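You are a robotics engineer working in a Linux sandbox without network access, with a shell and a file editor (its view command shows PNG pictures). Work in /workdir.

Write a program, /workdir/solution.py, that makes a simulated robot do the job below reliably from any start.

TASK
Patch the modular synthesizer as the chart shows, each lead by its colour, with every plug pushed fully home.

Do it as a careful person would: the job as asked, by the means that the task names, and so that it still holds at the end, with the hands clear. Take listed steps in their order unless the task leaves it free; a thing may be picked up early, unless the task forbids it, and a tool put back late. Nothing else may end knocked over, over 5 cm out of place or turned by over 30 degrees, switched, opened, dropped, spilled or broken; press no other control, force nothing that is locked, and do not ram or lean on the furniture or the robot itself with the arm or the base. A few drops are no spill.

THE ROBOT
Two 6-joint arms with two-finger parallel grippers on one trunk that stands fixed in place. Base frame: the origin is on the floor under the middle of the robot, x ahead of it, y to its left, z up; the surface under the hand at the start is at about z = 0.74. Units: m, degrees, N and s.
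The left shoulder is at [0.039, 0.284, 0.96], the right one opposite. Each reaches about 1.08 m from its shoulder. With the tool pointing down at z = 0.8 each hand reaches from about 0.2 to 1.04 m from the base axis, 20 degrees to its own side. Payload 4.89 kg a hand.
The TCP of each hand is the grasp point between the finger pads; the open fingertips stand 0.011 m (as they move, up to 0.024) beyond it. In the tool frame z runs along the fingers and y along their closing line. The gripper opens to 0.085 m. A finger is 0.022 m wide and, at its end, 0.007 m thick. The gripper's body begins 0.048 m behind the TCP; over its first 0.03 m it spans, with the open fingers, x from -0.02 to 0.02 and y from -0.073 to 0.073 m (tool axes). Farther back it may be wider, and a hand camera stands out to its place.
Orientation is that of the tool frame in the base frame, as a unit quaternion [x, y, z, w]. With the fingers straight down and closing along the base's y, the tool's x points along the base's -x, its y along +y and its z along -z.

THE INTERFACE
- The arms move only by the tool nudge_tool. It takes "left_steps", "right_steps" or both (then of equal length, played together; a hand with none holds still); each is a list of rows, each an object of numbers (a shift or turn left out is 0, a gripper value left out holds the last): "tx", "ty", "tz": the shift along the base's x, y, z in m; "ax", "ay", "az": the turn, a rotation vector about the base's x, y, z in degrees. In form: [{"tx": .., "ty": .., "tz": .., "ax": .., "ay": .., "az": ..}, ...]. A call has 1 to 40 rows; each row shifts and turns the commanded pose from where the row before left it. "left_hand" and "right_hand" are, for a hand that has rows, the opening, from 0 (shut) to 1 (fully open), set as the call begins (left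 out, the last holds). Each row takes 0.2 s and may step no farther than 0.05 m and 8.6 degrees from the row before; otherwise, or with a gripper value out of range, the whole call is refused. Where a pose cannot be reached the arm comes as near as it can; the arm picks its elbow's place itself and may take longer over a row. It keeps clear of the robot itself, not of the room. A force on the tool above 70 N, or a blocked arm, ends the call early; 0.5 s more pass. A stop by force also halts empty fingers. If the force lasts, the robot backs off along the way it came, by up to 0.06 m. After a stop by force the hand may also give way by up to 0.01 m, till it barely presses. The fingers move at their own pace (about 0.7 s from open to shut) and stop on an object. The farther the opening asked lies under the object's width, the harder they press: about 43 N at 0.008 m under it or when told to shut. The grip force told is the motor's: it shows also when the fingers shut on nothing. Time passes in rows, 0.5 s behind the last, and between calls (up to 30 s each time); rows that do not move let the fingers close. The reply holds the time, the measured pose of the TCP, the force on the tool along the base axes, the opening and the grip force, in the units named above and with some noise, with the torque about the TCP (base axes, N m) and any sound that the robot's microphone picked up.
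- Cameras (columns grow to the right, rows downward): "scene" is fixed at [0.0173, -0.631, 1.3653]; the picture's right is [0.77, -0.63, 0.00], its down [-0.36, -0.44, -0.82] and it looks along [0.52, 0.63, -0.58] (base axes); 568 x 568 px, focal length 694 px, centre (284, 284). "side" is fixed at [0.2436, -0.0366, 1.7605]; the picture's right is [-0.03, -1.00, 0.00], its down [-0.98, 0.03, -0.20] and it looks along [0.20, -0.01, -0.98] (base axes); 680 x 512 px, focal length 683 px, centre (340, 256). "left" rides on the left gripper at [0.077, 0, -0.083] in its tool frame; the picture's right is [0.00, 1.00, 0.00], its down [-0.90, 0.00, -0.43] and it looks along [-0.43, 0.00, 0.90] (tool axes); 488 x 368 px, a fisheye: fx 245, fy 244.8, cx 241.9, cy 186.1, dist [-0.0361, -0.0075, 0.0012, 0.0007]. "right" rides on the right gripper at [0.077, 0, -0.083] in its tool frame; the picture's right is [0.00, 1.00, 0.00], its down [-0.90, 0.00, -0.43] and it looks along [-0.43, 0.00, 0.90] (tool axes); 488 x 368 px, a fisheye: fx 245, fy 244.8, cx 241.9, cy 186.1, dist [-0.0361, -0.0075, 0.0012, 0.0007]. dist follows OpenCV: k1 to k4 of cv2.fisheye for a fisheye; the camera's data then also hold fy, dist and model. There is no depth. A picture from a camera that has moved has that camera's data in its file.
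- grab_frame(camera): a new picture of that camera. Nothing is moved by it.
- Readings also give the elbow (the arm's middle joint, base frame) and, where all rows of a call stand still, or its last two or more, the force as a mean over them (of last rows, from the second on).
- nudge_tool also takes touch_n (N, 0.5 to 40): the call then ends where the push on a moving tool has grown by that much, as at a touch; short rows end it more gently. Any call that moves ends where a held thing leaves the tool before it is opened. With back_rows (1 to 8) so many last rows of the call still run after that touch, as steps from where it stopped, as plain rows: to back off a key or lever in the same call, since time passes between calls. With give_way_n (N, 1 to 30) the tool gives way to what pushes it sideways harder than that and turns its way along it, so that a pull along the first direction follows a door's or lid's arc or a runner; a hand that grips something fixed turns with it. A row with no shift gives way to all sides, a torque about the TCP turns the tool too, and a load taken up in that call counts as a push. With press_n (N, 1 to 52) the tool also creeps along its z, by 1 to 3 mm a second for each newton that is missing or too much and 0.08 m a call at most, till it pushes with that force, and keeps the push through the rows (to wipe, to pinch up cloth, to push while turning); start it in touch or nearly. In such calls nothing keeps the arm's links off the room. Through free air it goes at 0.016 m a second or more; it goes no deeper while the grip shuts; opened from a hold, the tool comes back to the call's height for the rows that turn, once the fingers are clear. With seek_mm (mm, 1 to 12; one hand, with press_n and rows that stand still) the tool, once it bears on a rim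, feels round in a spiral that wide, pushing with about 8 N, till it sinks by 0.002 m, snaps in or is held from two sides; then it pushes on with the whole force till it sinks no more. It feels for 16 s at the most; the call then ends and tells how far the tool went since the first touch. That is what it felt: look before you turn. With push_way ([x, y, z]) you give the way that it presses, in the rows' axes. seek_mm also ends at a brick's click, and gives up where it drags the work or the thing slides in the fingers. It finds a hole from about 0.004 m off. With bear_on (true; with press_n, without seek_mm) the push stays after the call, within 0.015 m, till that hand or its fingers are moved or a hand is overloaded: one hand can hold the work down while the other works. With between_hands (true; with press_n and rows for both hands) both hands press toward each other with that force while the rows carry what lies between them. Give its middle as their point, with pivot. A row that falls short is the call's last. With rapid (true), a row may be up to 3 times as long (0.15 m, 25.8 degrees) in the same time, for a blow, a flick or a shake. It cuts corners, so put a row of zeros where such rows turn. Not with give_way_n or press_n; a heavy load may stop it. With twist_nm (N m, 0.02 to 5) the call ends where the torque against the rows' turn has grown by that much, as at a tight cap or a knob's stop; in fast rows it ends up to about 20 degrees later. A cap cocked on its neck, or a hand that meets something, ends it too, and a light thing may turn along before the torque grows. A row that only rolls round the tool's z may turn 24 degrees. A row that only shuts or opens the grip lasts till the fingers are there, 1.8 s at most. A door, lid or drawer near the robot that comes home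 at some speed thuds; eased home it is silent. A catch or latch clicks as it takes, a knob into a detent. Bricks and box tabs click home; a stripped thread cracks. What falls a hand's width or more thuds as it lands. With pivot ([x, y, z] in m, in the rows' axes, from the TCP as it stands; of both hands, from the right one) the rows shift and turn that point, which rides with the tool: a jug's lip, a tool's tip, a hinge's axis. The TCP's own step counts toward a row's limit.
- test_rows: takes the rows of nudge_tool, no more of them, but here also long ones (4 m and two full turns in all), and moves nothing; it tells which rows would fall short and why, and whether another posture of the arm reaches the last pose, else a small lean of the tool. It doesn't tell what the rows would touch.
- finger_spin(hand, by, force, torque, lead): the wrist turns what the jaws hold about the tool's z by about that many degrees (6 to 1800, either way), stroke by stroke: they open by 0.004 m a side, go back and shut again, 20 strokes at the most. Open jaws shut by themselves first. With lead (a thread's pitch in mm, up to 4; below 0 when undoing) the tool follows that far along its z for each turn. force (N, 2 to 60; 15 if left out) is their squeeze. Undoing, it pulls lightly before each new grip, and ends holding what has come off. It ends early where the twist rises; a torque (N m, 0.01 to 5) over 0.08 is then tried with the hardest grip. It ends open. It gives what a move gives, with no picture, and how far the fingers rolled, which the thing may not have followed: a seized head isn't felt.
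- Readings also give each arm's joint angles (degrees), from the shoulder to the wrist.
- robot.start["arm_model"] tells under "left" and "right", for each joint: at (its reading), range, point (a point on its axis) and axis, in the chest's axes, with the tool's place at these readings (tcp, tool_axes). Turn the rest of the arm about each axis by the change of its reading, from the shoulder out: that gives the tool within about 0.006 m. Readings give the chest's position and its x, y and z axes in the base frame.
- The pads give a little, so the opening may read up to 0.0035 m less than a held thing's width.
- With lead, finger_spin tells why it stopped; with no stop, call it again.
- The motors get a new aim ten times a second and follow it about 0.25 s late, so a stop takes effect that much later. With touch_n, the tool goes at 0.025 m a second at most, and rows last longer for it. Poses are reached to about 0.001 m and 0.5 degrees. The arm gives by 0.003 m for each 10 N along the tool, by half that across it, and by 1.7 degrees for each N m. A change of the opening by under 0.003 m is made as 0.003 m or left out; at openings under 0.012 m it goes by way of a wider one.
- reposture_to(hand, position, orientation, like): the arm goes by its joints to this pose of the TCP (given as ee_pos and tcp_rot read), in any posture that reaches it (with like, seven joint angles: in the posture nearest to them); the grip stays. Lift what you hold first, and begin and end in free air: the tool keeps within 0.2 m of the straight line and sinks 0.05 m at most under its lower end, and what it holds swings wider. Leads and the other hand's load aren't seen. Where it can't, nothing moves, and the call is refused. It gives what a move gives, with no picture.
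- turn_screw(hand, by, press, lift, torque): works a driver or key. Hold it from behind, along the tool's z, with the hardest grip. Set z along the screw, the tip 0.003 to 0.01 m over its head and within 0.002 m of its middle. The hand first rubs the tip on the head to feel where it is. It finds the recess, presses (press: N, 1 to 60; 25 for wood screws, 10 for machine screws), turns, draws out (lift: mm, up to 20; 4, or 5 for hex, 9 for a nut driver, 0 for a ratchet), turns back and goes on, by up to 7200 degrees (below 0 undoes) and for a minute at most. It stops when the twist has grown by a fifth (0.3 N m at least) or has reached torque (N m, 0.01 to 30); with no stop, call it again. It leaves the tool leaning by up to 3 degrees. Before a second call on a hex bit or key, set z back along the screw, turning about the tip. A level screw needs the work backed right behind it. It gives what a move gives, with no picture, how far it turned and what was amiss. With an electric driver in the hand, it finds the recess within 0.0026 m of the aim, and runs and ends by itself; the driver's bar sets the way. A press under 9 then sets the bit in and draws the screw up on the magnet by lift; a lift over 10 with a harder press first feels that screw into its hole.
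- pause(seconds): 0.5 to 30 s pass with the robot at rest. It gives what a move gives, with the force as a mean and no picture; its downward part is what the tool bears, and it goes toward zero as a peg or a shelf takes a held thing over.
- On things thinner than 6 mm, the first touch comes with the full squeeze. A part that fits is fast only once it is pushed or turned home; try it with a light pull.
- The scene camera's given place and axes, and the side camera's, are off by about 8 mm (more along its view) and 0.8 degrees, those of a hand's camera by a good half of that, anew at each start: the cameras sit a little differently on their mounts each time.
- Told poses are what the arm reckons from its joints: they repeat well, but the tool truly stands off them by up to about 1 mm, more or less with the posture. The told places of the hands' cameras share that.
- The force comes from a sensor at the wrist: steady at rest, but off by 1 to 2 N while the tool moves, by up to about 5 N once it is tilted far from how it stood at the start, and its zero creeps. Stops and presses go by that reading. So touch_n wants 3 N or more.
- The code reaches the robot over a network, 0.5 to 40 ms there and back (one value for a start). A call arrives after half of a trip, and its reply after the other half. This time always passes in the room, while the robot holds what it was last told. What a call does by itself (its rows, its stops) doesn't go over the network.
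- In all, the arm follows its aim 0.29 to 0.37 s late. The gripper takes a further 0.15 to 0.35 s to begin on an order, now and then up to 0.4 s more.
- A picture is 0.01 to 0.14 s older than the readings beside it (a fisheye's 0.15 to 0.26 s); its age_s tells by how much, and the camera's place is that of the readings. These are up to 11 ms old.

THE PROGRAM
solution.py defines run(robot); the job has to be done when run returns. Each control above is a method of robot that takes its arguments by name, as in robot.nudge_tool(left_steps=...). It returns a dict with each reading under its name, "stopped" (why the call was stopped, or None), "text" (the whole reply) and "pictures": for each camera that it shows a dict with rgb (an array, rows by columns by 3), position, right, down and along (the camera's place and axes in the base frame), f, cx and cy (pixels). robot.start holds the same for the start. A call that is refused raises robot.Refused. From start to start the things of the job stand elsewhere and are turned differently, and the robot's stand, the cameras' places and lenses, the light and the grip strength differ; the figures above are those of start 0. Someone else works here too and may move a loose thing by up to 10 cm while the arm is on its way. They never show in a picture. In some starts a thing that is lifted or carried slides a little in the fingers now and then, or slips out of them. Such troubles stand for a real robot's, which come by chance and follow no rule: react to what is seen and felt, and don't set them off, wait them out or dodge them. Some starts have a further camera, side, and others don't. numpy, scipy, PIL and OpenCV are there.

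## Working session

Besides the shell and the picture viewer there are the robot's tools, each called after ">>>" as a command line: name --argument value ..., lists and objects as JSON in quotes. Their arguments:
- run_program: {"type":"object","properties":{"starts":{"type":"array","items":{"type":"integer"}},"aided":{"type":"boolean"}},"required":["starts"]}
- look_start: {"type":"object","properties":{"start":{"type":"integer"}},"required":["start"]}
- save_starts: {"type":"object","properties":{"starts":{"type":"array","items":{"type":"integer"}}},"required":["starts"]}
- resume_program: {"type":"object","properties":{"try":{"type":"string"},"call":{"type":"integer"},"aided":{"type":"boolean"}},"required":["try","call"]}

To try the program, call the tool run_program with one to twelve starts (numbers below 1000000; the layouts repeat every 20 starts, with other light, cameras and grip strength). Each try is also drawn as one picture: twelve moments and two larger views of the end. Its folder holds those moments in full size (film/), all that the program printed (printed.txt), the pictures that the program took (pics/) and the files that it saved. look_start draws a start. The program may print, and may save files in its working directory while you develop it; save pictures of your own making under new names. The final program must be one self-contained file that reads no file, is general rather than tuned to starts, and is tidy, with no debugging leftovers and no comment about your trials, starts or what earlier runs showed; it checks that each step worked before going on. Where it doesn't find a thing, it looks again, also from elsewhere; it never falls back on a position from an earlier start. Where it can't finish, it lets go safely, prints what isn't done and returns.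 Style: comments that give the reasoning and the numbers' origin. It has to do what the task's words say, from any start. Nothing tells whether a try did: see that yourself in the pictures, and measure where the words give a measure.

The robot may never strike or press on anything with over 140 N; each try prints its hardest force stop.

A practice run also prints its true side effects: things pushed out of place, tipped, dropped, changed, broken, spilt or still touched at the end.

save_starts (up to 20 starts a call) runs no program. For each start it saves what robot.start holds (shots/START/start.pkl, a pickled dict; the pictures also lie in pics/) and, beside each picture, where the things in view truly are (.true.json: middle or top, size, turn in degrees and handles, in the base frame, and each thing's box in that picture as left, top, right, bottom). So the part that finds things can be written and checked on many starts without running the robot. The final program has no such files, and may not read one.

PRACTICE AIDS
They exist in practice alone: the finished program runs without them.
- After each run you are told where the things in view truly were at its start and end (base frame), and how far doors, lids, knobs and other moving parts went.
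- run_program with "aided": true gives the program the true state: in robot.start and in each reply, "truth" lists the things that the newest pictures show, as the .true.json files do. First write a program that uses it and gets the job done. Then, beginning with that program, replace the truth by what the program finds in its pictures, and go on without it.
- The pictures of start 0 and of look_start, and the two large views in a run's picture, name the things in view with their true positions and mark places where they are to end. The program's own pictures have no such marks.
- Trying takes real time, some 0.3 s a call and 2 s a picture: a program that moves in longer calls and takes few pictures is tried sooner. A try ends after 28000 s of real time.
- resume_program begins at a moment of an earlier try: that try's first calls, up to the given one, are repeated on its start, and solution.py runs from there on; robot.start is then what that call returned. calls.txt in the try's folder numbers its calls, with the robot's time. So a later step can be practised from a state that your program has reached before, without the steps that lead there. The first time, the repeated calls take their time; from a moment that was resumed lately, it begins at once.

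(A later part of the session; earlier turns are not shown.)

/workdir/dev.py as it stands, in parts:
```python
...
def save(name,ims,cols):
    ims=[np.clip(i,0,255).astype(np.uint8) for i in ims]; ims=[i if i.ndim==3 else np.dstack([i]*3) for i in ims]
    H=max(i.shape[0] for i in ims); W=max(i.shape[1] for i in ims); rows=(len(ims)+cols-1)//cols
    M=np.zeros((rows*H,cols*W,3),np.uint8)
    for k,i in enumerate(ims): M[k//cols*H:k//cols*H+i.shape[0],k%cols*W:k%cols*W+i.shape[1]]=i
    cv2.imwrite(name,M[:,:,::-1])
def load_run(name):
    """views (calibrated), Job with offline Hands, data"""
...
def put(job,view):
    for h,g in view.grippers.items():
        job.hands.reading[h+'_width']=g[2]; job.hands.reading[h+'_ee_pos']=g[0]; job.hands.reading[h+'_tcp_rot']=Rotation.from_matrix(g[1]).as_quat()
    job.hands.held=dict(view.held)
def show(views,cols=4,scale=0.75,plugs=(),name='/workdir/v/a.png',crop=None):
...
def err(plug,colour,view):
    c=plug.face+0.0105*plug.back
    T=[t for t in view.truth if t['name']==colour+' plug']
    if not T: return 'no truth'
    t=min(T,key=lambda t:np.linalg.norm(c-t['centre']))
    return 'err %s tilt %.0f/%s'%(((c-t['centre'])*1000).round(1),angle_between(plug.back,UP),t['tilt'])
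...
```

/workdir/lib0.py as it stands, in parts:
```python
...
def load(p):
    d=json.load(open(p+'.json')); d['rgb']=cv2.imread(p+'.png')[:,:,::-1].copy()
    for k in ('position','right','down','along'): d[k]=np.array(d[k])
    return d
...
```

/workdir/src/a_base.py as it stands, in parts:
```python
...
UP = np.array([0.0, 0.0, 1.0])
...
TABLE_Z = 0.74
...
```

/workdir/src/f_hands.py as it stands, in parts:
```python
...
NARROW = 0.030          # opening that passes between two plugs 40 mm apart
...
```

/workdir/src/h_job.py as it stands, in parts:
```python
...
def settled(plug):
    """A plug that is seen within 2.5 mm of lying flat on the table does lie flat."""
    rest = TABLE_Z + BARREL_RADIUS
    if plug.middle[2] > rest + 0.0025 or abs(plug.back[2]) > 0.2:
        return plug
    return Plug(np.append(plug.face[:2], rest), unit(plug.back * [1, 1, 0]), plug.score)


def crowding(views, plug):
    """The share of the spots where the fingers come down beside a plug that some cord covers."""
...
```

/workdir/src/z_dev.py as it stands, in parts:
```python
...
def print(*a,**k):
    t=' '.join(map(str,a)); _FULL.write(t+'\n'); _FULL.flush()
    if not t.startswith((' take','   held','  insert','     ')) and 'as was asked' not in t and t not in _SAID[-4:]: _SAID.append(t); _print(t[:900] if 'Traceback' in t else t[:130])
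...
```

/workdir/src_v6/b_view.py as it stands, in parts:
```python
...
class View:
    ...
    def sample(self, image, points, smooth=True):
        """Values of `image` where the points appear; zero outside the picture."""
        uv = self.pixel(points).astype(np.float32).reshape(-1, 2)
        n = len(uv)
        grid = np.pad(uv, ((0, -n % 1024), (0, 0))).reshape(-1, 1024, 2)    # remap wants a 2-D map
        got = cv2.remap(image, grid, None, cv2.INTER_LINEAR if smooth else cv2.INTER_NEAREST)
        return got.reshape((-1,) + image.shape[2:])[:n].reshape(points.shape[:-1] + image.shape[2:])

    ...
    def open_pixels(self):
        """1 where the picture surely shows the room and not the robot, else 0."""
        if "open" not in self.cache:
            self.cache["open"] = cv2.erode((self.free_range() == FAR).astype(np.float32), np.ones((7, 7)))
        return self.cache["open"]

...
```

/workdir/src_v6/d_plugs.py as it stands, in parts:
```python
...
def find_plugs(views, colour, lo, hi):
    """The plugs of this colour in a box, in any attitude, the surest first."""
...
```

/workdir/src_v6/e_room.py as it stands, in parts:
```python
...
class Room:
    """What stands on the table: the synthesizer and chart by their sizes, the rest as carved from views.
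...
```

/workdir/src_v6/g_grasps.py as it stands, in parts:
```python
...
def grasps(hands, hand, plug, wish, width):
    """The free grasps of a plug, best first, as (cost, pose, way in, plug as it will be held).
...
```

```bash
cd /workdir; cat src/z_dev.py dev.py lg.py tr.py resume.py; ls runs
```

```text
# ---- development wrapper (never part of the final program)
_SAID=[]; _print=print; _FULL=open('log.txt','w')
def print(*a,**k):
    t=' '.join(map(str,a)); _FULL.write(t+'\n'); _FULL.flush()
    if not t.startswith((' take','   held','  insert','     ')) and 'as was asked' not in t and t not in _SAID[-4:]: _SAID.append(t); _print(t[:900] if 'Traceback' in t else t[:130])
import pickle as _pickle, time as _time, traceback as _tb
_LOG=[]; _CALLS=[None]; _LAST=[None]; _TRUTH=[None]
_look=Hands.look
TESTS_COUNT=1
class _Spy:
    def __init__(s,robot): s._r=robot; s.n=0; s.tests=0
    def __getattr__(s,k):
        v=getattr(s._r,k)
        if not callable(v) or k=='Refused': return v
        def f(*a,**kw):
            r=v(*a,**kw)
            if k=='test_rows':
                s.tests+=1; s.n+=TESTS_COUNT
                if TESTS_COUNT: _CALLS.append((k,kw,r))
                return r
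            s.n+=1
            _CALLS.append((k,kw,{x:y for x,y in r.items() if x not in('pictures','truth')}))
            if k=='grab_frame': s.last=r; _TRUTH[0]=r.get('truth')
            elif r.get('stopped'): print('   [call %d stopped: %s]'%(s.n,r['stopped'].split(';')[0].replace('stopped in ','').replace('the force on the tool changed by as much','touch')))
            if k!='grab_frame':
                h=[l for l in r['text'].split('\n') if l.startswith('heard')]
                if h and 'snap' not in h[0]: print('   [call %d %s]'%(s.n,h))
            return r
        return f
def _look2(self,hand):
    v=_look(self,hand); _LAST[0]=v; v.index=len(_LOG); v.truth=_TRUTH[0]
    pic=dict(self.robot.last['pictures'][hand]); pic['rgb']=cv2.imencode('.png',pic['rgb'])[1]
    _LOG.append(dict(hand=hand,picture=pic,grippers=v.grippers,links=v.links,truth=_TRUTH[0],call=self.robot.n,held=dict((h,(q.face,q.back)) for h,q in self.held.items())))
    return v
Hands.look=_look2
def _err(plug,colour,view):
    if not getattr(view,'truth',None): return ''
    c=plug.face+0.0105*plug.back
    T=[t for t in view.truth if t['name']==colour+' plug']
    if not T: return 'no truth'
    t=min(T,key=lambda t:np.linalg.norm(c-t['centre']))
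    return 'err %s tilt %.0f/%s'%(((c-t['centre'])*1000).round(1),angle_between(plug.back,UP),t['tilt'])
def _wrap(cls,name,before=None,after=None):
    f=getattr(cls,name) if cls else globals()[name]
    def g(*a,**k):
        if before: before(*a,**k)
        r=f(*a,**k)
        if after: after(r,*a,**k)
        return r
    if cls: setattr(cls,name,g)
    else: globals()[name]=g
_wrap(Job,'take',before=lambda s,hand,colour,plug,options,*a: print(' take c%d v%d'%(s.hands.robot.n,len(_LOG)),colour,hand,plug.face.round(3),'%.2f'%plug.score,_err(plug,colour,_LAST[0]),len(options) and 'cost %.2f slant %.0f skew %.0f'%(options[0][0],slant_of(options[0][3]),angle_between(options[0][1][1]@options[0][3].back,plug.back))))
_wrap(None,'find_held',after=lambda r,views,colour,hand,own: print('   held v%d'%views[0].index,hand[0],(r.face*1000).round(1),'slant %.0f lat %.0f s %.2f'%(slant_of(r),np.degrees(r.back[1]),r.score),_err(r.carried(*views[-1].grippers[hand][:2]),colour,views[-1])))
_OLD=[None]
_wrap(Job,'track_synth',before=lambda s,views,*a:_OLD.__setitem__(0,s.synth),after=lambda r,s,views,*a: (s.synth is _OLD[0] or (abs(s.synth-_OLD[0])>[.003,.003,1]).any()) and print('   MOVED' if s.synth is not _OLD[0] else '   LOST','v%d'%views[0].index,((s.synth-_OLD[0])*[1000,1000,1]).round(1)))
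_wrap(Job,'press',after=lambda r,s,hand,jack,rest: print('     %.1f mm'%(1000*(s.jack_top(jack)[2]-s.hands.held[hand].carried(*s.hands.pose(hand)).tip[2])),r))
_wrap(Job,'draw_aside',after=lambda r,s,hand,start: print('   ASIDE',(s.hands.pose(hand)[0]-start).round(2),s.hands.force(hand)))
_wrap(Job,'draw_up',after=lambda r,s,hand,rest,limit: print('     up' if r else '   CAUGHT','c%d'%s.hands.robot.n,s.hands.pose(hand)[0].round(2),(s.hands.force(hand)-rest).round(1)))
_wrap(None,'standing_proud',after=lambda r,views,colour,top: (print('     proud',colour,r),r>0.003 and print('   PROUD',colour,r,'v%d'%views[0].index)))
_wrap(Job,'insert',before=lambda s,hand,colour,jack: print('  insert c%d'%s.hands.robot.n,hand,jack,'yaw %.0f'%np.degrees(np.arctan2(-s.hands.pose(hand)[1][0,1],s.hands.pose(hand)[1][1,1]))))
_JOB=[]; _PATCH=[None]
_wrap(None,'read_chart',after=lambda r,*a:_PATCH.__setitem__(0,r))
def _arr(r,s,hand,goal):
    if not r:
        p,R=s.pose(hand); print('   [c%d short'%s.robot.n,[l[:200] for l in s.reading['text'].split('\n') if 'reach' in l],hand,'goal',goal[0].round(3),'z',goal[1][:,2].round(2),'off',((p-goal[0])*1000).round(),'%.1f deg'%np.degrees(Rotation.from_matrix(R@goal[1].T).magnitude()),'J',np.round(s.reading[hand+'_joint angles']),']')
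_wrap(Hands,'arrived',after=_arr)
_wrap(Job,'__init__',after=lambda r,s,*a:_JOB.append(s))
_SNAPS=[]
def _snap(s,*a):
    H=s.hands
    _SNAPS.append((H.robot.n,dict(job={k:__import__('copy').deepcopy(v.__dict__ if k=='lettering' else v) for k,v in s.__dict__.items() if k!='hands'},held={h:(q.face,q.back) for h,q in H.held.items()},heights=H.room.heights.astype(np.float16))))
_wrap(Job,'advance',before=_snap)
_run=run
class _Stop(BaseException): pass
def _stop(): raise _Stop
def run(robot):
    t0=_time.process_time(); spy=_Spy(robot)
    if '_RESUME' in globals(): _resume(spy)
    try: _run(spy)
    except _Stop: pass
    except Exception: print('Traceback',_tb.format_exc()[-400:])
    j=_JOB[-1]
    _T=[(t['centre'][0],t['centre'][1],t['yaw']) for e in _LOG for t in e['truth'] or [] if 'synth' in t['name']]
    if _T and _T[0]!=_T[-1]: print('synth moved',(np.subtract(_T[-1],_T[0])*[1000,1000,1]).round())
    _Z=[t['centre'][2] for e in _LOG[-6:] for t in e['truth'] or [] if t['name'].endswith('plug')]
    if _Z: print('plug z',min(_Z),max(_Z))
    print('seated',len(j.seated),'pecks',sum(1 for l in open('log.txt') if l.endswith(('mm False\n','mm True\n'))),'takes',sum(1 for l in open('log.txt') if l.startswith(' take')))
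    print('calls',spy.n,'cpu %.0f'%(_time.process_time()-t0))
    _pickle.dump(dict(snaps=_SNAPS,start={k:(v if k!='pictures' else {h:dict(v[h],rgb=v[h]['rgb'].shape) for h in HANDS}) for k,v in spy.start.items()},patch=_PATCH[0],calls=_CALLS,log=_LOG,lenses={h:(L.mount,L.gain) for h,L in j.hands.lenses.items()},synth=j.synth,chart=j.chart),open('views.pkl','wb'))

def _resume(spy):
    import base64,zlib
    d=_pickle.loads(zlib.decompress(base64.b64decode(_RESUME)))
    st=dict(d['start']); st['pictures']={h:dict(p,rgb=np.zeros(p['rgb'],np.uint8)) for h,p in st['pictures'].items()}
    st.update({k:v for k,v in spy._r.start.items() if k!='pictures'}); spy.start=st; spy.n=d['call']; _CALLS.extend([None]*d['call']); _PATCH[0]=d['patch']
    def set_up(s,attempt):
        H=s.hands; s.__dict__.update(d['snap']['job']); H.held={h:Plug(*x) for h,x in d['snap']['held'].items()}
        L=Lettering.__new__(Lettering); L.__dict__.update(s.lettering); s.lettering=L
        for h in HANDS: H.lenses[h].mount,H.lenses[h].gain=d['lenses'][h]
        r=H.room=Room.__new__(Room); r.synth=s.synth; r.heights=d['snap']['heights'].astype(float)
        r.distance=(ndimage.distance_transform_edt(np.arange(GRID_SHAPE[2])*CELL>r.heights[...,None])-0.5)*CELL
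        s.mind_plugs(); return d['patch']
    Job.set_up=set_up
import pickle, glob, time, os, json
SRC=sorted(f for f in glob.glob('/workdir/src/*.py') if not os.path.basename(f).startswith(('dev','z_')))
exec(compile(''.join(open(f).read() for f in SRC),'src','exec'))
np.set_printoptions(precision=4,suppress=True,linewidth=160)
def load_views(path,lenses=None):
    log=pickle.load(open(path,'rb')); lenses=lenses or {}
    vs=[]
    for e in log:
        L=lenses.setdefault(e['hand'],None) or Lens(e['picture']); lenses[e['hand']]=L
        v=View(e['hand'],e['picture'],L,e['grippers'],e['links']); v.truth=e.get('truth'); vs.append(v)
    return vs,lenses
def save(name,ims,cols):
    ims=[np.clip(i,0,255).astype(np.uint8) for i in ims]; ims=[i if i.ndim==3 else np.dstack([i]*3) for i in ims]
    H=max(i.shape[0] for i in ims); W=max(i.shape[1] for i in ims); rows=(len(ims)+cols-1)//cols
    M=np.zeros((rows*H,cols*W,3),np.uint8)
    for k,i in enumerate(ims): M[k//cols*H:k//cols*H+i.shape[0],k%cols*W:k%cols*W+i.shape[1]]=i
    cv2.imwrite(name,M[:,:,::-1])
def load_run(name):
    """views (calibrated), Job with offline Hands, data"""
    d=pickle.load(open(f'/workdir/runs/{name}/views.pkl','rb')); s=int(name.split('start')[1])%20
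    class R: start=pickle.load(open(f'/workdir/shots/{s}/start.pkl','rb'))
    job=Job(R); job.synth,job.chart=d['synth'],d['chart']; lenses={}
    class LV(list):
        def __getitem__(self,k):
            if isinstance(k,slice): return [self[i] for i in range(*k.indices(len(self)))]
            e=list.__getitem__(self,k)
            if isinstance(e,dict):
                pic=dict(e['picture']); pic['rgb']=cv2.imdecode(pic['rgb'],1)
                if e['hand'] not in lenses:
                    L=lenses[e['hand']]=Lens(pic); L.mount,L.gain=d['lenses'][e['hand']]
                v=View(e['hand'],pic,lenses[e['hand']],e['grippers'],e['links']); v.truth=e['truth']; v.call=e['call']; v.index=k%len(self)
                v.held={h:Plug(*x) for h,x in e['held'].items()}
                self[k]=v; return v
            return e
    job.calls=d.get('calls')
    return LV(d['log']),job
def put(job,view):
    for h,g in view.grippers.items():
        job.hands.reading[h+'_width']=g[2]; job.hands.reading[h+'_ee_pos']=g[0]; job.hands.reading[h+'_tcp_rot']=Rotation.from_matrix(g[1]).as_quat()
    job.hands.held=dict(view.held)
def show(views,cols=4,scale=0.75,plugs=(),name='/workdir/v/a.png',crop=None):
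    ims=[]
    for v in views:
        im=np.clip(v.rgb*125,0,255).astype(np.uint8); off=np.zeros(2)
        if crop is not None:
            c=np.round(v.pixel(np.array(crop[0]))); im=cv2.getRectSubPix(im,(crop[1],)*2,tuple(map(float,c))); off=c-(crop[1]-1)/2
        im=cv2.resize(im,None,fx=scale,fy=scale,interpolation=cv2.INTER_AREA if scale<1 else cv2.INTER_CUBIC)
        for q in plugs:
            ac,al,b=picture_axes(v,q.face,q.back)
            for P in [q.tip,q.face]+[q.face+s*q.back+k*r*ac for s,r in OUTLINE for k in (-1,1)]:
                cv2.circle(im,tuple(int(round(x)) for x in (v.pixel(P)-off+0.5)*scale-0.5),1,(0,255,255),-1)
        cv2.putText(im,'%d%s'%(v.index,v.hand[0]),(4,16),0,0.5,(255,255,0),1); ims.append(im)
    save(name,ims,cols)
def why(H,hand,pose,width):
    p,R=pose; j,l=H.arms[hand].solve(p[None],R[None])
    g=placed(gripper_spheres(width),p,R); t=placed(finger_points(width),p,R)
    a,b,c=H.room_for(g),H.room_for(np.nan_to_num(l[0])),H.room_for(t)
    print('joints',j[0].round(),'gripper %.4f #%d'%(a.min(),a.argmin()),g[a.argmin()],'links %.4f #%d'%(b.min(),b.argmin()),'tips %.4f'%c.min(),'all',H.margins({hand:(p[None],R[None])},width))
def err(plug,colour,view):
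    c=plug.face+0.0105*plug.back
    T=[t for t in view.truth if t['name']==colour+' plug']
    if not T: return 'no truth'
    t=min(T,key=lambda t:np.linalg.norm(c-t['centre']))
    return 'err %s tilt %.0f/%s'%(((c-t['centre'])*1000).round(1),angle_between(plug.back,UP),t['tilt'])
def plot3(layers,centre,half=0.25,px=420,name='/workdir/v/a.png'):
    """layers: [(spheres (n,4), rgb)]; three orthographic views"""
    ims=[]; k=px/(2*half)
    for i,j in ((0,1),(0,2),(1,2)):
        im=np.full((px,px,3),255,np.uint8)
        for S,col in layers:
            for s in S: cv2.circle(im,(int((s[i]-centre[i]+half)*k),int((half-s[j]+centre[j])*k)),max(int(s[3]*k),1),col,1)
        cv2.putText(im,'xyz'[i]+'-'+'xyz'[j],(4,16),0,0.5,(0,0,0),1); ims.append(im)
    save(name,ims,3)
def hand_spheres(view,hand):
    p,R,w=view.grippers[hand]; return np.concatenate([placed(gripper_spheres(w),p,R),placed(finger_points(w),p,R)])
def put_call(job,n):
    r=job.calls[n][2]; job.hands.reading=dict(job.hands.reading,**r)
"""lg.py RUN [from [to]]: compact log"""
import sys,re
L=open(f'/workdir/runs/{sys.argv[1]}/log.txt').read().split('\n'); out=[]
for l in L:
    m=re.match(r' +(-?[\d.]+) mm (True|False)',l)
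    if m: out[-1]+=' '+m[1]+('!' if m[2]=='True' else '')
    elif out and l==out[-1]: continue
    elif not l.startswith(('  File','    ~','    try','    job','    raise','         ~')): out.append(re.sub(r' +',' ',l).replace('before err','b'))
a=int(sys.argv[2]) if len(sys.argv)>2 else 0; b=int(sys.argv[3]) if len(sys.argv)>3 else None
for k,l in list(enumerate(out))[a:b]: print(k,l[:200])
"""tr.py RUN HAND A B: trace calls"""
import sys,pickle,numpy as np
np.set_printoptions(precision=4,suppress=True,linewidth=200)
d=pickle.load(open(f'/workdir/runs/{sys.argv[1]}/views.pkl','rb')); h=sys.argv[2]
cmd=np.array(d['start'][h+'_ee_pos'])
for n,c in enumerate(d['calls']):
    if not c or c[0]!='nudge_tool': continue
    k,kw,r=c; rows=kw.get(h+'_steps',[])
    dv=np.array([[x.get(a,0) for a in('tx','ty','tz')] for x in rows]).sum(0) if rows else np.zeros(3); cmd=cmd+dv
    if int(sys.argv[3])<=n<=int(sys.argv[4]):
        print(n,len(rows),{a:round(b,2) for a,b in kw.items() if 'steps' not in a},'d',(dv*1000).round(1),'pos',np.array(r[h+'_ee_pos']),'F',r[h+'_contact_force'],'w',r[h+'_width'],(r['stopped'] or '')[11:60],[l for l in r['text'].split('\n') if l.startswith('heard')] or '')
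"""resume.py RUN [CALL [extra.py]]: list snapshots, or build a dev solution.py that goes on from the snapshot at CALL"""
import sys,pickle,base64,zlib,os
d=pickle.load(open(f'/workdir/runs/{sys.argv[1]}/views.pkl','rb'))
if len(sys.argv)<3:
    print([(n,len(s['job']['seated']),''.join(h[0] for h in s['held'])) for n,s in d['snaps']]); sys.exit()
call=int(sys.argv[2]); snap=[s for n,s in d['snaps'] if n==call][-1]
blob=base64.b64encode(zlib.compress(pickle.dumps(dict(start={k:v for k,v in d['start'].items() if k!='truth'},call=call,snap=snap,patch=d['patch'],lenses=d['lenses'])))).decode()
os.system('cd /workdir && ./build.sh dev')
open('/workdir/solution.py','a').write(f'\n_RESUME="{blob}"\n'+(open(sys.argv[3]).read() if len(sys.argv)>3 else ''))
002_start0
003_start0
004_start0
005_start0
006_start0
007_start0
008_start0
008_start15
009_start0
009_start1
009_start10
009_start11
009_start15
009_start2
009_start5
009_start6
009_start7
009_start9
010_start0
011_start0
012_start0
013_start0
014_start0
015_start0
016_start0
017_start0
018_start0
019_start0
020_start0
021_start0
022_start1
022_start2
022_start3
022_start4
022_start5
023_start1
024_start1
025_start1
026_start3
027_start3
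028_start3
028_start6
029_start3
030_start10
030_start14
030_start4
030_start6
031_start6
032_start4
033_start3
034_start12
034_start13
034_start18
034_start3
034_start6
034_start8
035_start0
035_start1
035_start12
035_start18
035_start2
035_start5
036_start11
036_start12
036_start15
036_start18
036_start7
036_start9
037_start16
037_start17
037_start19
037_start24
037_start31
037_start38
038_start24
039_start120
039_start241
039_start362
039_start483
039_start605
039_start726
039_start848
039_start970
```

```bash
cd /workdir; python3 lg.py 039_start362 | tail -50; python3 tr.py 039_start362 right 470 497
```

```text
71  take c1470 v297 blue right [ 0.518 -0.102 0.746] 0.98 err [-0.6 -0.1 0. ] tilt 90/90 cost -0.90 slant 45 skew 0
72  up c1496 [ 0.53 -0.08 1.16] [-0.2 0.2 -0.7]
73 blue lead: saw no blue plug hanging
74  proud green 0.0015000000000000065
75  proud red 0.0012500000000000063
76  proud red 0.0012500000000000063
77  [call 1615 ['heard: pop']]
78  up c1634 [ 0.53 -0.28 1.16] [-0.6 0.8 0.1]
79  take c1644 v328 green right [ 0.355 -0.008 0.946] 0.98 err [-0.6 -1.7 1.2] tilt 29/26 cost -0.81 slant 45 skew 0
80  held v329 l [11.3 0.4 29.9] slant 45 lat -1 s 0.99 err [0.3 0.1 0.6] tilt 1/0
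81  held v329 r [12.7 0. 32.4] slant 45 lat -0 s 1.15 err [-0.4 -0.2 -1.2] tilt 0/1
82  insert c1657 left (0, 'rear') yaw -115 13.4!
83  held v333 r [12.5 -0.5 32.2] slant 45 lat 0 s 0.94 err [-0.5 -0.8 -0.3] tilt 0/1
84  insert c1686 right (2, 'front') yaw -75 14.0!
85  proud green 0.001000000000000006
86  proud green 0.0007500000000000059
87  proud red 0.0012500000000000063
88  proud red 0.001000000000000006
89  take c1776 v358 yellow left [0.434 0.108 0.746] 0.99 err [ 0.6 -0.3 0. ] tilt 90/90 cost -0.90 slant 45 skew 0
90  up c1802 [0.46 0.12 1.16] [-0. 0.7 -0.2]
91  take c1814 v361 yellow right [0.405 0.005 0.947] 0.98 err [-0.6 -1.3 0.5] tilt 4/3 cost -1.26 slant 45 skew 0
92  held v362 l [ 6.1 0.2 34. ] slant 45 lat -1 s 1.04 err [-0. -0.4 0.4] tilt 1/1
93  held v362 r [11.1 -0.5 31.1] slant 48 lat -1 s 1.28 err [-1.3 -0.8 -0.7] tilt 3/3
94  insert c1827 left (0, 'front') yaw -115 12.7!
95  held v366 r [10.6 -0.5 30.6] slant 47 lat -1 s 0.72 err [-1. -0.4 0.8] tilt 1/1
96  insert c1855 right (1, 'front') yaw -75 13.0!
97  proud yellow 0.0002500000000000054
98  proud yellow 0.0005000000000000056
99  proud green 0.001000000000000006
100  proud green 0.001000000000000006
101  proud red 0.001000000000000006
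102  proud red 0.001000000000000006
103  proud yellow 0.0005000000000000056
104  proud yellow 0.0002500000000000054
105  proud green 0.001000000000000006
106  proud green 0.0007500000000000059
107  proud red 0.0015000000000000065
108  proud red 0.001000000000000006
109  proud yellow 0.0015000000000000065
110  proud yellow 0.0002500000000000054
111  proud green 0.001000000000000006
112  proud green 0.0007500000000000059
113  proud red 0.0015000000000000065
114  proud red 0.001000000000000006
115 Not done: these leads are not in: orange, blue.
116 synth moved [-121. -205. 245.]
117 plug z 0.746 0.803
118 seated 6 pecks 12 takes 18
119 calls 1998 cpu 408
120 
472 0 {} d [0. 0. 0.] pos [ 0.4505 -0.1705  1.0997] F [0.1, 0.6, 0.1] w 0.0852  
474 11 {'right_hand': 0.35} d [ -53.    80.5 -237.4] pos [ 0.3971 -0.0899  0.8627] F [0.1, 0.6, 0.4] w 0.03  
477 20 {'right_hand': 0.35} d [ 0.4 41.5 -0.4] pos [ 0.3976 -0.0485  0.8624] F [0.1, -0.2, -0.1] w 0.03  
480 12 {'right_hand': 0.35} d [ 97.7 -20.7  -4. ] pos [ 0.4954 -0.0693  0.8579] F [0.0, -0.2, -0.9] w 0.03  
483 0 {} d [0. 0. 0.] pos [ 0.4953 -0.0694  0.8579] F [0.1, -0.3, -0.9] w 0.03  
485 14 {'right_hand': 0.35} d [-106.   -15.5  -47.2] pos [ 0.3898 -0.0838  0.811 ] F [6.7, 0.7, -3.6] w 0.03  
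487 12 {'touch_n': 8} d [  0.   0. -45.] pos [ 0.3904 -0.0836  0.782 ] F [4.7, 0.2, -0.6] w 0.03 row 9 (right hand): the force on the tool changed 
488 6 {'right_hand': 0.0} d [0. 0. 0.] pos [ 0.3899 -0.0841  0.7816] F [4.2, -0.7, -1.9] w 0.0  
489 6 {'right_hand': 0.35} d [0. 0. 0.] pos [ 0.3893 -0.0841  0.7815] F [4.2, -0.3, -2.5] w 0.03  
490 5 {} d [ 0.  -0.8 29.2] pos [ 0.3894 -0.0839  0.8087] F [6.7, 1.5, -6.4] w 0.0296  
492 0 {'left_hand': 1.0} d [0. 0. 0.] pos [ 0.3894 -0.0839  0.8088] F [6.3, 1.3, -6.1] w 0.0296  
494 37 {'right_hand': 1.0} d [  80.6 -476.1  321.2] pos [ 0.47   -0.5618  1.131 ] F [0.1, 0.6, 0.1] w 0.0852  ['heard: pop']
```

```bash
cd /workdir; cat > t12.py <<'E'
from dev import *
vs,job=load_run('039_start362')
for k in range(84,98): print(k,vs[k].call,vs[k].hand)
show(vs[86:94],4,0.9)
E
python3 t12.py
```

```text
84 463 left
85 464 right
86 469 left
87 470 right
88 475 right
89 478 right
90 481 right
91 486 right
92 495 left
93 496 right
94 501 left
95 502 right
96 507 left
97 508 right
```

View /workdir/v/a.png

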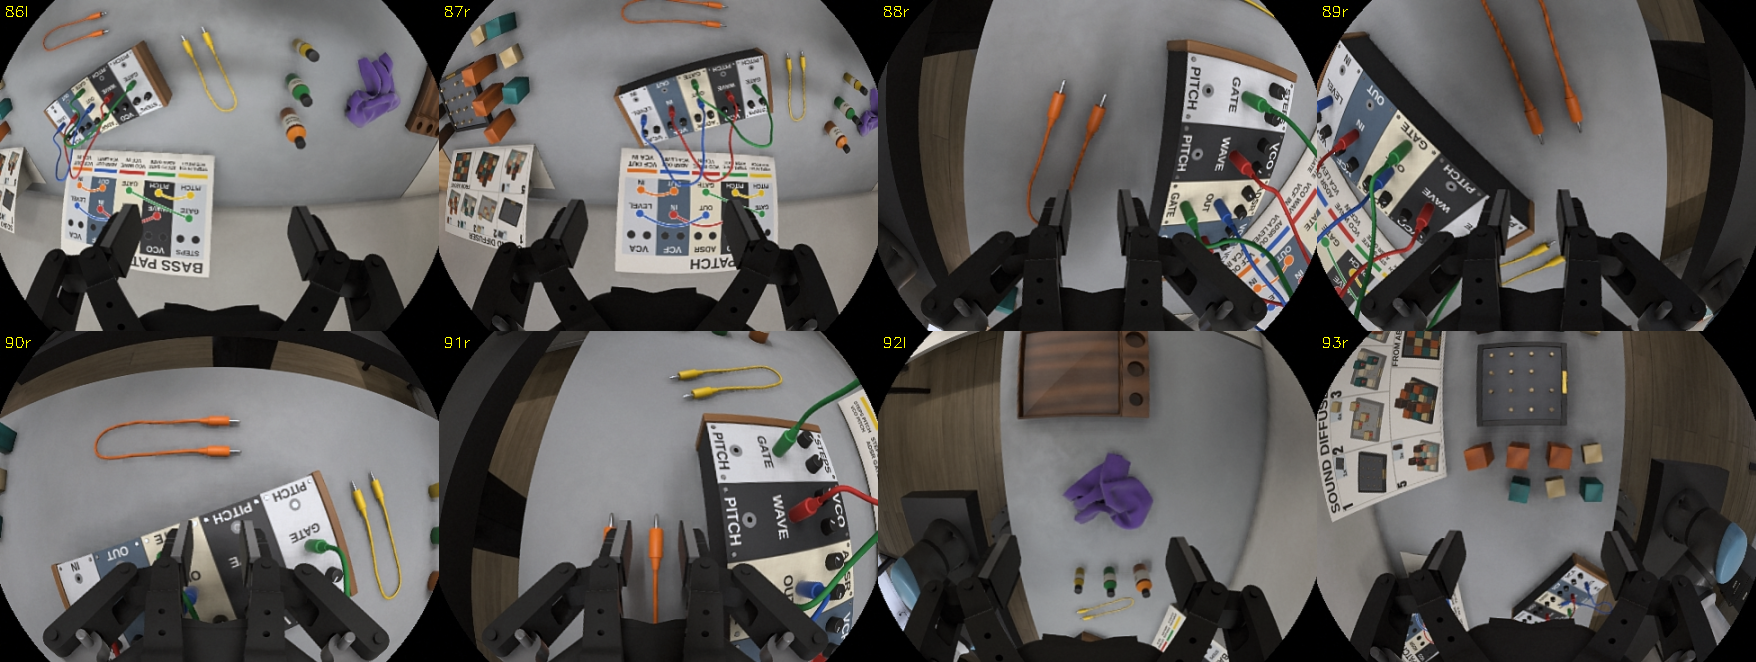

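```bash
cd /workdir; python3 lg.py 039_start726 | head -40; cat > t12.py <<'E'
from dev import *
vs,job=load_run('039_start726')
print([(k,vs[k].call,vs[k].hand[0]) for k in range(36,70)])
show(vs[41:53],4,0.9)
E
python3 t12.py
```

```text
0  take c89 v27 red left [0.515 0.391 0.746] 0.99 err [0.6 0.5 0. ] tilt 90/90 cost -0.90 slant 45 skew 0
1  up c115 [0.54 0.38 1.16] [-0.1 -0.3 0.3]
2  take c127 v30 red right [ 0.418 -0.03 0.939] 0.98 err [-0.9 -0.5 0.2] tilt 3/4 cost -1.26 slant 45 skew 0
3  held v31 l [ 7. -0.4 34.6] slant 49 lat -0 s 1.37 err [-0.2 -0.6 -0.5] tilt 3/3
4  held v31 r [10.4 -0.5 30.3] slant 47 lat 0 s 1.20 err [ 0. -0.2 -0.4] tilt 2/3
5  insert c140 left (1, 'rear') yaw -21 13.9!
6  held v35 r [10.7 -0.8 30. ] slant 47 lat -0 s 1.01 err [-0.2 -0.9 -0.3] tilt 0/1
7  insert c168 right (3, 'rear') yaw 19 13.5!
8 blue lead: found no blue plug to take
9  take c466 v114 blue right [ 0.416 -0.125 0.746] 0.99 err [0.1 0. 0. ] tilt 90/91 cost 0.58 slant 70 skew 20
10  CAUGHT c474 [ 0.44 -0.11 0.79] [ 4.5 0.8 -2.2]
11  [call 477 ['heard: thud, thud']]
12  ASIDE [-0. -0.09 0.09] [-0.49 0.17 -0.09]
13  up c494 [ 0.43 -0.2 1.16] [-0.3 -0.7 0.4]
14  take c506 v117 blue left [0.447 0.014 0.936] 0.93 err [1.4 0.5 1.4] tilt 5/3 cost -1.26 slant 45 skew 0
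15  take c530 v120 blue right [ 0.407 -0.01 0.964] 0.95 err [1.2 0.3 2.2] tilt 26/26 cost -1.26 slant 45 skew 0
16  held v121 l [12. -0.4 31.6] slant 46 lat 1 s 1.19 err [ 0.2 -0.6 -0.2] tilt 1/3
17  held v121 r [15.5 -0.7 27.5] slant 51 lat -0 s 1.59 err [ 1.5 -2.8 -0.6] tilt 6/0
18  insert c544 left (2, 'rear') yaw -21 13.5!
19  held v125 r [11.5 -0.3 32. ] slant 44 lat 1 s 0.90 err [-0.2 -0.3 -0.5] tilt 7/6
20  insert c572 right (4, 'rear') yaw -11 14.0!
21 green lead: found no green plug to take
22  take c1101 v261 orange left [0.393 0.16 0.746] 0.98 err [ 0.6 -0.5 0. ] tilt 90/90 cost -0.90 slant 45 skew 0
23  up c1127 [0.38 0.13 1.16] [-0. 1.1 0.3]
24  take c1139 v264 orange right [ 0.425 -0.019 0.943] 0.98 err [-1. -0.4 -0.1] tilt 5/4 cost -1.26 slant 45 skew 0
25  held v265 l [ 7.6 0. 34.1] slant 46 lat 0 s 1.18 err [-0.4 0.6 0.1] tilt 1/0
26  held v265 r [ 9.7 -0.9 30.5] slant 45 lat 0 s 1.13 err [ 0.4 -0.5 -0.5] tilt 1/2
27  insert c1152 left (3, 'front') yaw -21 13.7!
28  held v269 r [ 9.7 -0.8 31. ] slant 46 lat -0 s 1.07 err [-0.2 0.1 -0.9] tilt 0/1
29  insert c1180 right (4, 'front') yaw 19 14.0!
30  take c1232 v282 yellow left [0.368 0.259 0.746] 0.99 err [0.8 0. 0. ] tilt 90/90 cost -0.90 slant 45 skew 0
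31  CAUGHT c1248 [0.4 0.26 0.79] [ 1.4 0.1 -0.7]
32  ASIDE [0. 0.24 0.09] [-0.27 0.24 0.43]
33  up c1269 [0.4 0.5 1.16] [ 0.3 -0.3 -0.2]
34  take c1281 v285 yellow right [ 0.414 -0.028 0.943] 0.87 err [-1.3 -0.6 0.9] tilt 7/7 cost -1.26 slant 45 skew 0
35  held v286 l [ 8.8 -0.9 33.6] slant 49 lat 1 s 1.26 err [-1. -0.4 -0.1] tilt 5/3
36  held v286 r [10.4 -0.3 31.3] slant 45 lat -1 s 1.08 err [-0.4 -0.1 -0.3] tilt 1/1
37  insert c1294 left (0, 'front') yaw -21 -0.1
38  held v290 l [ 8.2 -0. 33.5] slant 48 lat -1 s 1.23 err [-0.6 0.3 0.2] tilt 2/2
39  held v290 r [10.7 0.2 31.3] slant 46 lat -2 s 1.10 err [-1. 0.2 -0.8] tilt 2/0
[(36, 165, 'r'), (37, 167, 'l'), (38, 168, 'r'), (39, 194, 'l'), (40, 195, 'r'), (41, 200, 'l'), (42, 201, 'r'), (43, 206, 'l'), (44, 207, 'r'), (45, 212, 'r'), (46, 215, 'r'), (47, 218, 'r'), (48, 227, 'l'), (49, 228, 'r'), (50, 233, 'l'), (51, 234, 'r'), (52, 239, 'l'), (53, 240, 'r'), (54, 245, 'r'), (55, 248, 'r'), (56, 251, 'r'), (57, 260, 'l'), (58, 261, 'r'), (59, 266, 'l'), (60, 267, 'r'), (61, 272, 'l'), (62, 273, 'r'), (63, 278, 'r'), (64, 281, 'r'), (65, 284, 'r'), (66, 293, 'l'), (67, 294, 'r'), (68, 299, 'l'), (69, 300, 'r')]
```

View /workdir/v/a.png

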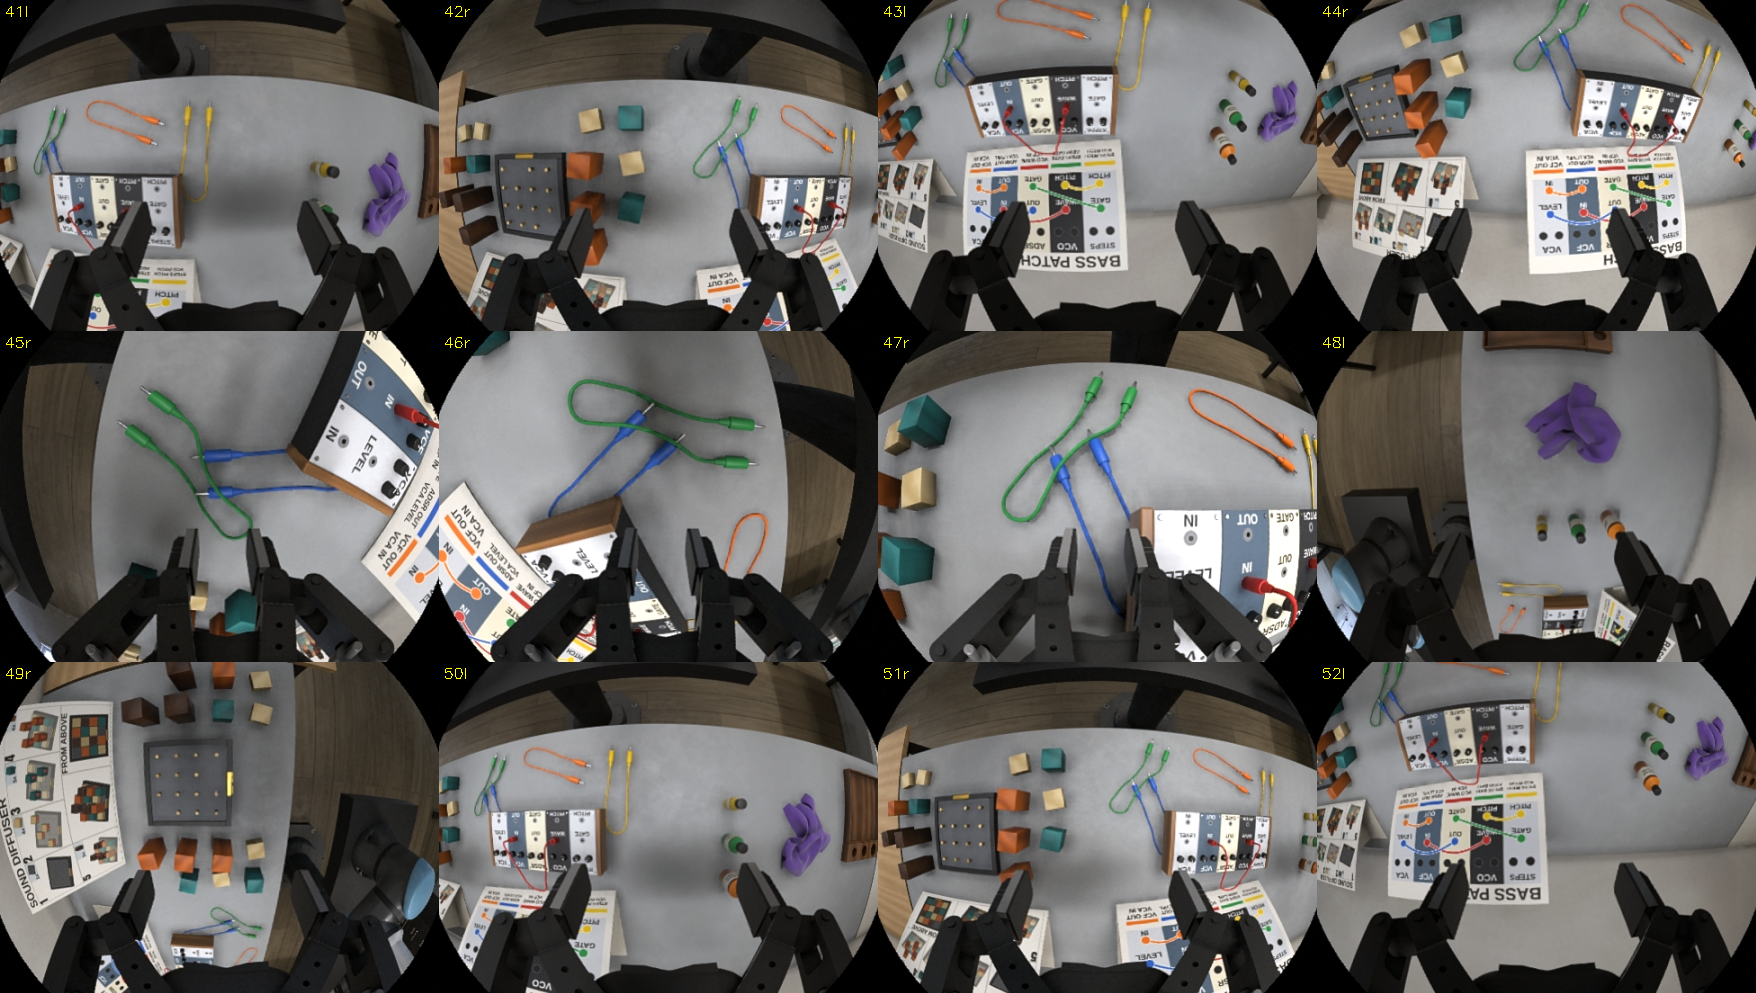

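```bash
cd /workdir; cat > t12.py <<'E'
from dev import *
vs,job=load_run('039_start726')
d=pickle.load(open('runs/039_start726/views.pkl','rb'))
print([(n,s['job']['synth']) for n,s in d['snaps']][:8])
job.synth=[s for n,s in d['snaps'] if n>180][1]['job']['synth']; print(job.synth)
views=vs[39:45]; close=vs[45:48]
rough=find_plugs(views,'blue',(0.1,-0.7,TABLE_Z+.002),(0.9,0.7,TABLE_Z+.07))
for p in rough: print('rough',p.face,p.back,p.score)
g=rough[0]
pl=find_plugs(close,'blue',g.middle-[.12,.12,.02],g.middle+[.12,.12,.03])
for p in pl: print('close',p.face,p.back,p.score,err(p,'blue',close[0]))
H=job.hands; put(job,close[-1]); H.room=Room(views+close,job.synth,job.chart)
for p in pl[:2]:
    p=settled(p)
    o=grasps(H,'right',p,-UP,NARROW); print(len(o),crowding(close,p))
hh=H.room.heights
ix=slice(28,56); iy=slice(85-30,85-2)
np.set_printoptions(linewidth=250)
print((np.maximum(hh[ix,iy],0)*100).round().astype(int))
E
python3 t12.py; python3 tr.py 039_start726 right 466 480
```

```text
[(58, array([ 0.5531,  0.0554, -0.724 ])), (115, array([ 0.554 ,  0.0558, -0.6603])), (133, array([ 0.554 ,  0.0558, -0.6603])), (161, array([ 0.554 ,  0.0556, -0.6331])), (189, array([ 0.554 ,  0.0555, -0.6525])), (222, array([ 0.5542,  0.0561, -0.6935])), (255, array([ 0.5542,  0.0561, -0.6792])), (288, array([ 0.5543,  0.0561, -0.6562]))]
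[ 0.5542  0.0561 -0.6935]
rough [ 0.4188 -0.1238  0.7468] [ 0.918   0.391  -0.0667] 0.8456967147216188
rough [ 0.7562 -0.0513  0.7572] [-0.6203 -0.3547  0.6995] 0.6856064354277132
rough [ 0.7699 -0.0604  0.7443] [-0.6228 -0.318   0.7149] 0.6406843892504643
rough [ 0.7349 -0.0886  0.7812] [ 0.634   0.2652 -0.7264] 0.4692115308073335
rough [ 0.7272 -0.0939  0.7888] [-0.1618  0.9833  0.0836] 0.40047559125422705
rough [ 0.7761 -0.0831  0.7403] [-0.3992  0.8675  0.2966] 0.3957225239495586
close [ 0.4163 -0.1254  0.7454] [ 0.9153  0.4026 -0.0068] 0.9881902330035109 err [-0.1 -0.2 -0.6] tilt 90/91
close [ 0.4319 -0.1621  0.7451] [0.9144 0.4047 0.0102] 0.6770582116909617 err [-0.5  0.1 -0.8] tilt 89/90
close [ 0.4372 -0.1244  0.7834] [ 0.2916  0.3166 -0.9026] 0.29888437343393925 err [14.3 -0.  28. ] tilt 155/91
0 0.0
0 0.11428571428571428
[[0 0 0 0 0 0 0 0 0 0 0 0 0 0 0 0 0 0 0 0 0 0 0 0 0 0 0 0]
 [0 0 0 0 0 0 0 0 0 0 0 0 0 0 0 0 0 0 0 0 0 0 0 0 0 0 0 0]
 [0 0 0 0 0 0 0 0 0 0 0 0 0 0 0 0 0 0 0 0 0 0 0 0 0 0 0 0]
 [0 0 0 0 0 0 0 0 0 0 0 0 0 0 0 0 0 0 0 0 0 0 0 0 0 0 0 0]
 [0 0 0 0 0 0 0 0 0 0 0 0 0 0 0 0 0 0 0 0 0 0 0 0 0 0 0 0]
 [0 0 0 0 0 0 0 0 0 0 0 0 0 0 0 0 0 0 0 0 0 0 0 0 0 0 0 0]
 [0 0 0 0 0 0 0 0 0 0 0 0 0 0 0 0 0 0 0 0 0 0 0 0 0 0 0 0]
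 [0 0 0 0 0 0 0 0 0 0 0 0 0 0 0 0 0 0 0 0 0 0 0 0 0 0 0 0]
 [7 0 0 0 0 0 0 0 0 0 0 0 0 0 0 0 0 0 0 0 0 0 0 0 0 0 0 0]
 [7 0 0 0 0 0 0 0 0 0 0 0 0 0 0 0 0 0 0 0 0 0 0 0 0 0 0 0]
 [7 0 0 0 0 0 0 0 0 0 0 0 0 0 0 0 0 0 0 0 0 0 0 0 0 0 0 0]
 [7 0 0 0 0 0 0 0 0 0 0 0 0 0 0 0 0 0 0 0 0 0 0 0 0 0 0 0]
 [7 0 0 0 0 0 0 0 0 0 0 0 0 0 0 0 0 0 0 0 0 0 0 0 0 0 0 0]
 [7 0 0 0 0 0 0 0 0 0 0 0 0 0 0 0 0 0 0 0 0 0 0 0 0 0 0 0]
 [0 0 0 0 0 0 0 0 0 0 0 0 0 0 0 0 0 0 0 0 0 0 0 0 0 0 0 0]
 [0 0 0 0 0 0 0 0 0 0 0 0 0 0 0 0 0 0 0 0 0 0 0 0 0 0 0 0]
 [0 0 0 0 0 0 0 0 0 0 0 0 0 5 5 5 0 0 0 0 0 0 0 0 0 0 0 0]
 [0 0 0 0 0 0 0 0 0 0 0 0 0 5 6 6 6 0 0 0 0 0 0 0 0 0 0 0]
 [0 0 0 0 0 0 0 0 0 0 0 0 0 5 6 6 6 0 0 0 0 0 0 0 0 0 0 0]
 [0 0 0 0 0 0 0 0 0 0 0 0 0 0 6 6 6 0 0 0 0 0 0 0 0 0 0 0]
 [0 0 0 0 0 0 0 0 0 0 0 0 0 0 0 0 0 0 0 0 0 0 0 0 0 0 0 0]
 [0 0 0 0 0 0 0 0 0 0 0 0 0 0 0 0 0 0 0 0 0 0 0 0 0 0 0 0]
 [0 0 0 0 0 0 0 0 0 0 0 0 0 0 0 0 0 0 0 0 0 0 0 0 0 0 0 0]
 [0 0 0 0 0 0 0 0 0 0 0 0 0 0 0 0 0 0 0 0 0 0 0 0 0 0 0 0]
 [7 0 0 0 0 0 0 0 0 0 0 0 0 0 0 0 0 0 0 0 0 0 0 0 0 0 0 0]
 [7 0 0 0 0 0 0 0 0 0 0 0 0 0 0 0 0 0 0 0 0 0 0 0 0 0 0 0]
 [7 0 0 0 0 0 0 0 0 0 0 0 0 0 0 0 0 0 0 0 0 0 0 0 0 0 0 0]
 [7 0 0 0 0 0 0 0 0 0 0 0 0 0 0 0 0 0 0 0 0 0 0 0 0 0 0 0]]
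466 0 {} d [0. 0. 0.] pos [ 0.5574 -0.115   0.894 ] F [-1.4, -0.3, -0.6] w 0.0304  
468 6 {'right_hand': 0.35} d [-122.4    1.9  -81.7] pos [ 0.4347 -0.1132  0.8116] F [-0.5, 0.0, 0.4] w 0.0304  
470 12 {'touch_n': 8} d [  0.   0. -45.] pos [ 0.4349 -0.1132  0.7665] F [-0.3, 0.2, 0.7] w 0.0304  
471 6 {'right_hand': 0.0} d [0. 0. 0.] pos [ 0.4353 -0.1131  0.7667] F [-0.4, -0.6, 0.0] w 0.0121  
473 3 {} d [ 0.   0.  19.7] pos [ 0.4358 -0.1128  0.7862] F [4.2, 0.5, -2.6] w 0.0121  
474 3 {} d [-0.5 -0.3  0.2] pos [ 0.4358 -0.1128  0.7862] F [4.0, 1.0, -2.6] w 0.0121  
476 3 {} d [-0.5 -0.3 10.5] pos [ 0.4356 -0.1129  0.7965] F [3.2, 1.8, -4.2] w 0.0121  
477 24 {'touch_n': 14} d [ -1.1 -90.   60. ] pos [ 0.4328 -0.2031  0.8573] F [-0.4, 0.1, 0.1] w 0.0121  ['heard: thud, thud']
479 3 {} d [ 0.   0.  18.9] pos [ 0.4324 -0.2032  0.8764] F [-0.1, -0.5, -0.5] w 0.0121  
480 3 {} d [ 0.4  0.1 18.7] pos [ 0.4336 -0.2038  0.895 ] F [-0.7, -0.4, 0.0] w 0.0121  
```

```bash
cd /workdir; cat > t12.py <<'E'
from dev import *
import re
runs={}
for r in sorted(os.listdir('runs')):
    if r[:3]>='034' and r[:3]!='038': runs[int(r.split('start')[1])%20]=r
for r in sorted(os.listdir('runs')):
    if r[:3] in('030','022'): runs.setdefault(int(r.split('start')[1])%20,r)
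print(runs); json.dump(runs,open('v/layout_runs.json','w'))
ims=[]
for s in sorted(runs):
    vs,job=load_run(runs[s])
    X,Y=np.meshgrid(np.arange(0.22,0.72,0.0018),np.arange(0.45,-0.45,-0.0018),indexing='ij')
    P=np.stack([X,Y,0*X+0.743],-1)[::-1]
    out=np.zeros(P.shape); 
    for k in (4,5,2,3):
        v=vs[k]; ok=(v.sample(v.open_pixels(),P)>0.9)&((P[...,1]>-0.02) if v.hand=='left' else (P[...,1]<=-0.02))
        if k>=4: ok=(v.sample(v.open_pixels(),P)>0.9)
        out[ok]=v.sample(v.rgb,P)[ok]*125
    out=np.clip(out,0,255).astype(np.uint8); cv2.putText(out,str(s),(4,20),0,0.7,(255,255,0),2); ims.append(out)
save('v/a.png',ims,4)
E
python3 t12.py
```

```text
{12: '036_start12', 13: '034_start13', 18: '037_start38', 3: '039_start483', 6: '039_start726', 8: '039_start848', 0: '039_start120', 1: '039_start241', 2: '039_start362', 5: '039_start605', 11: '037_start31', 15: '036_start15', 7: '036_start7', 9: '036_start9', 16: '037_start16', 17: '037_start17', 19: '037_start19', 4: '037_start24', 10: '039_start970', 14: '030_start14'}
```

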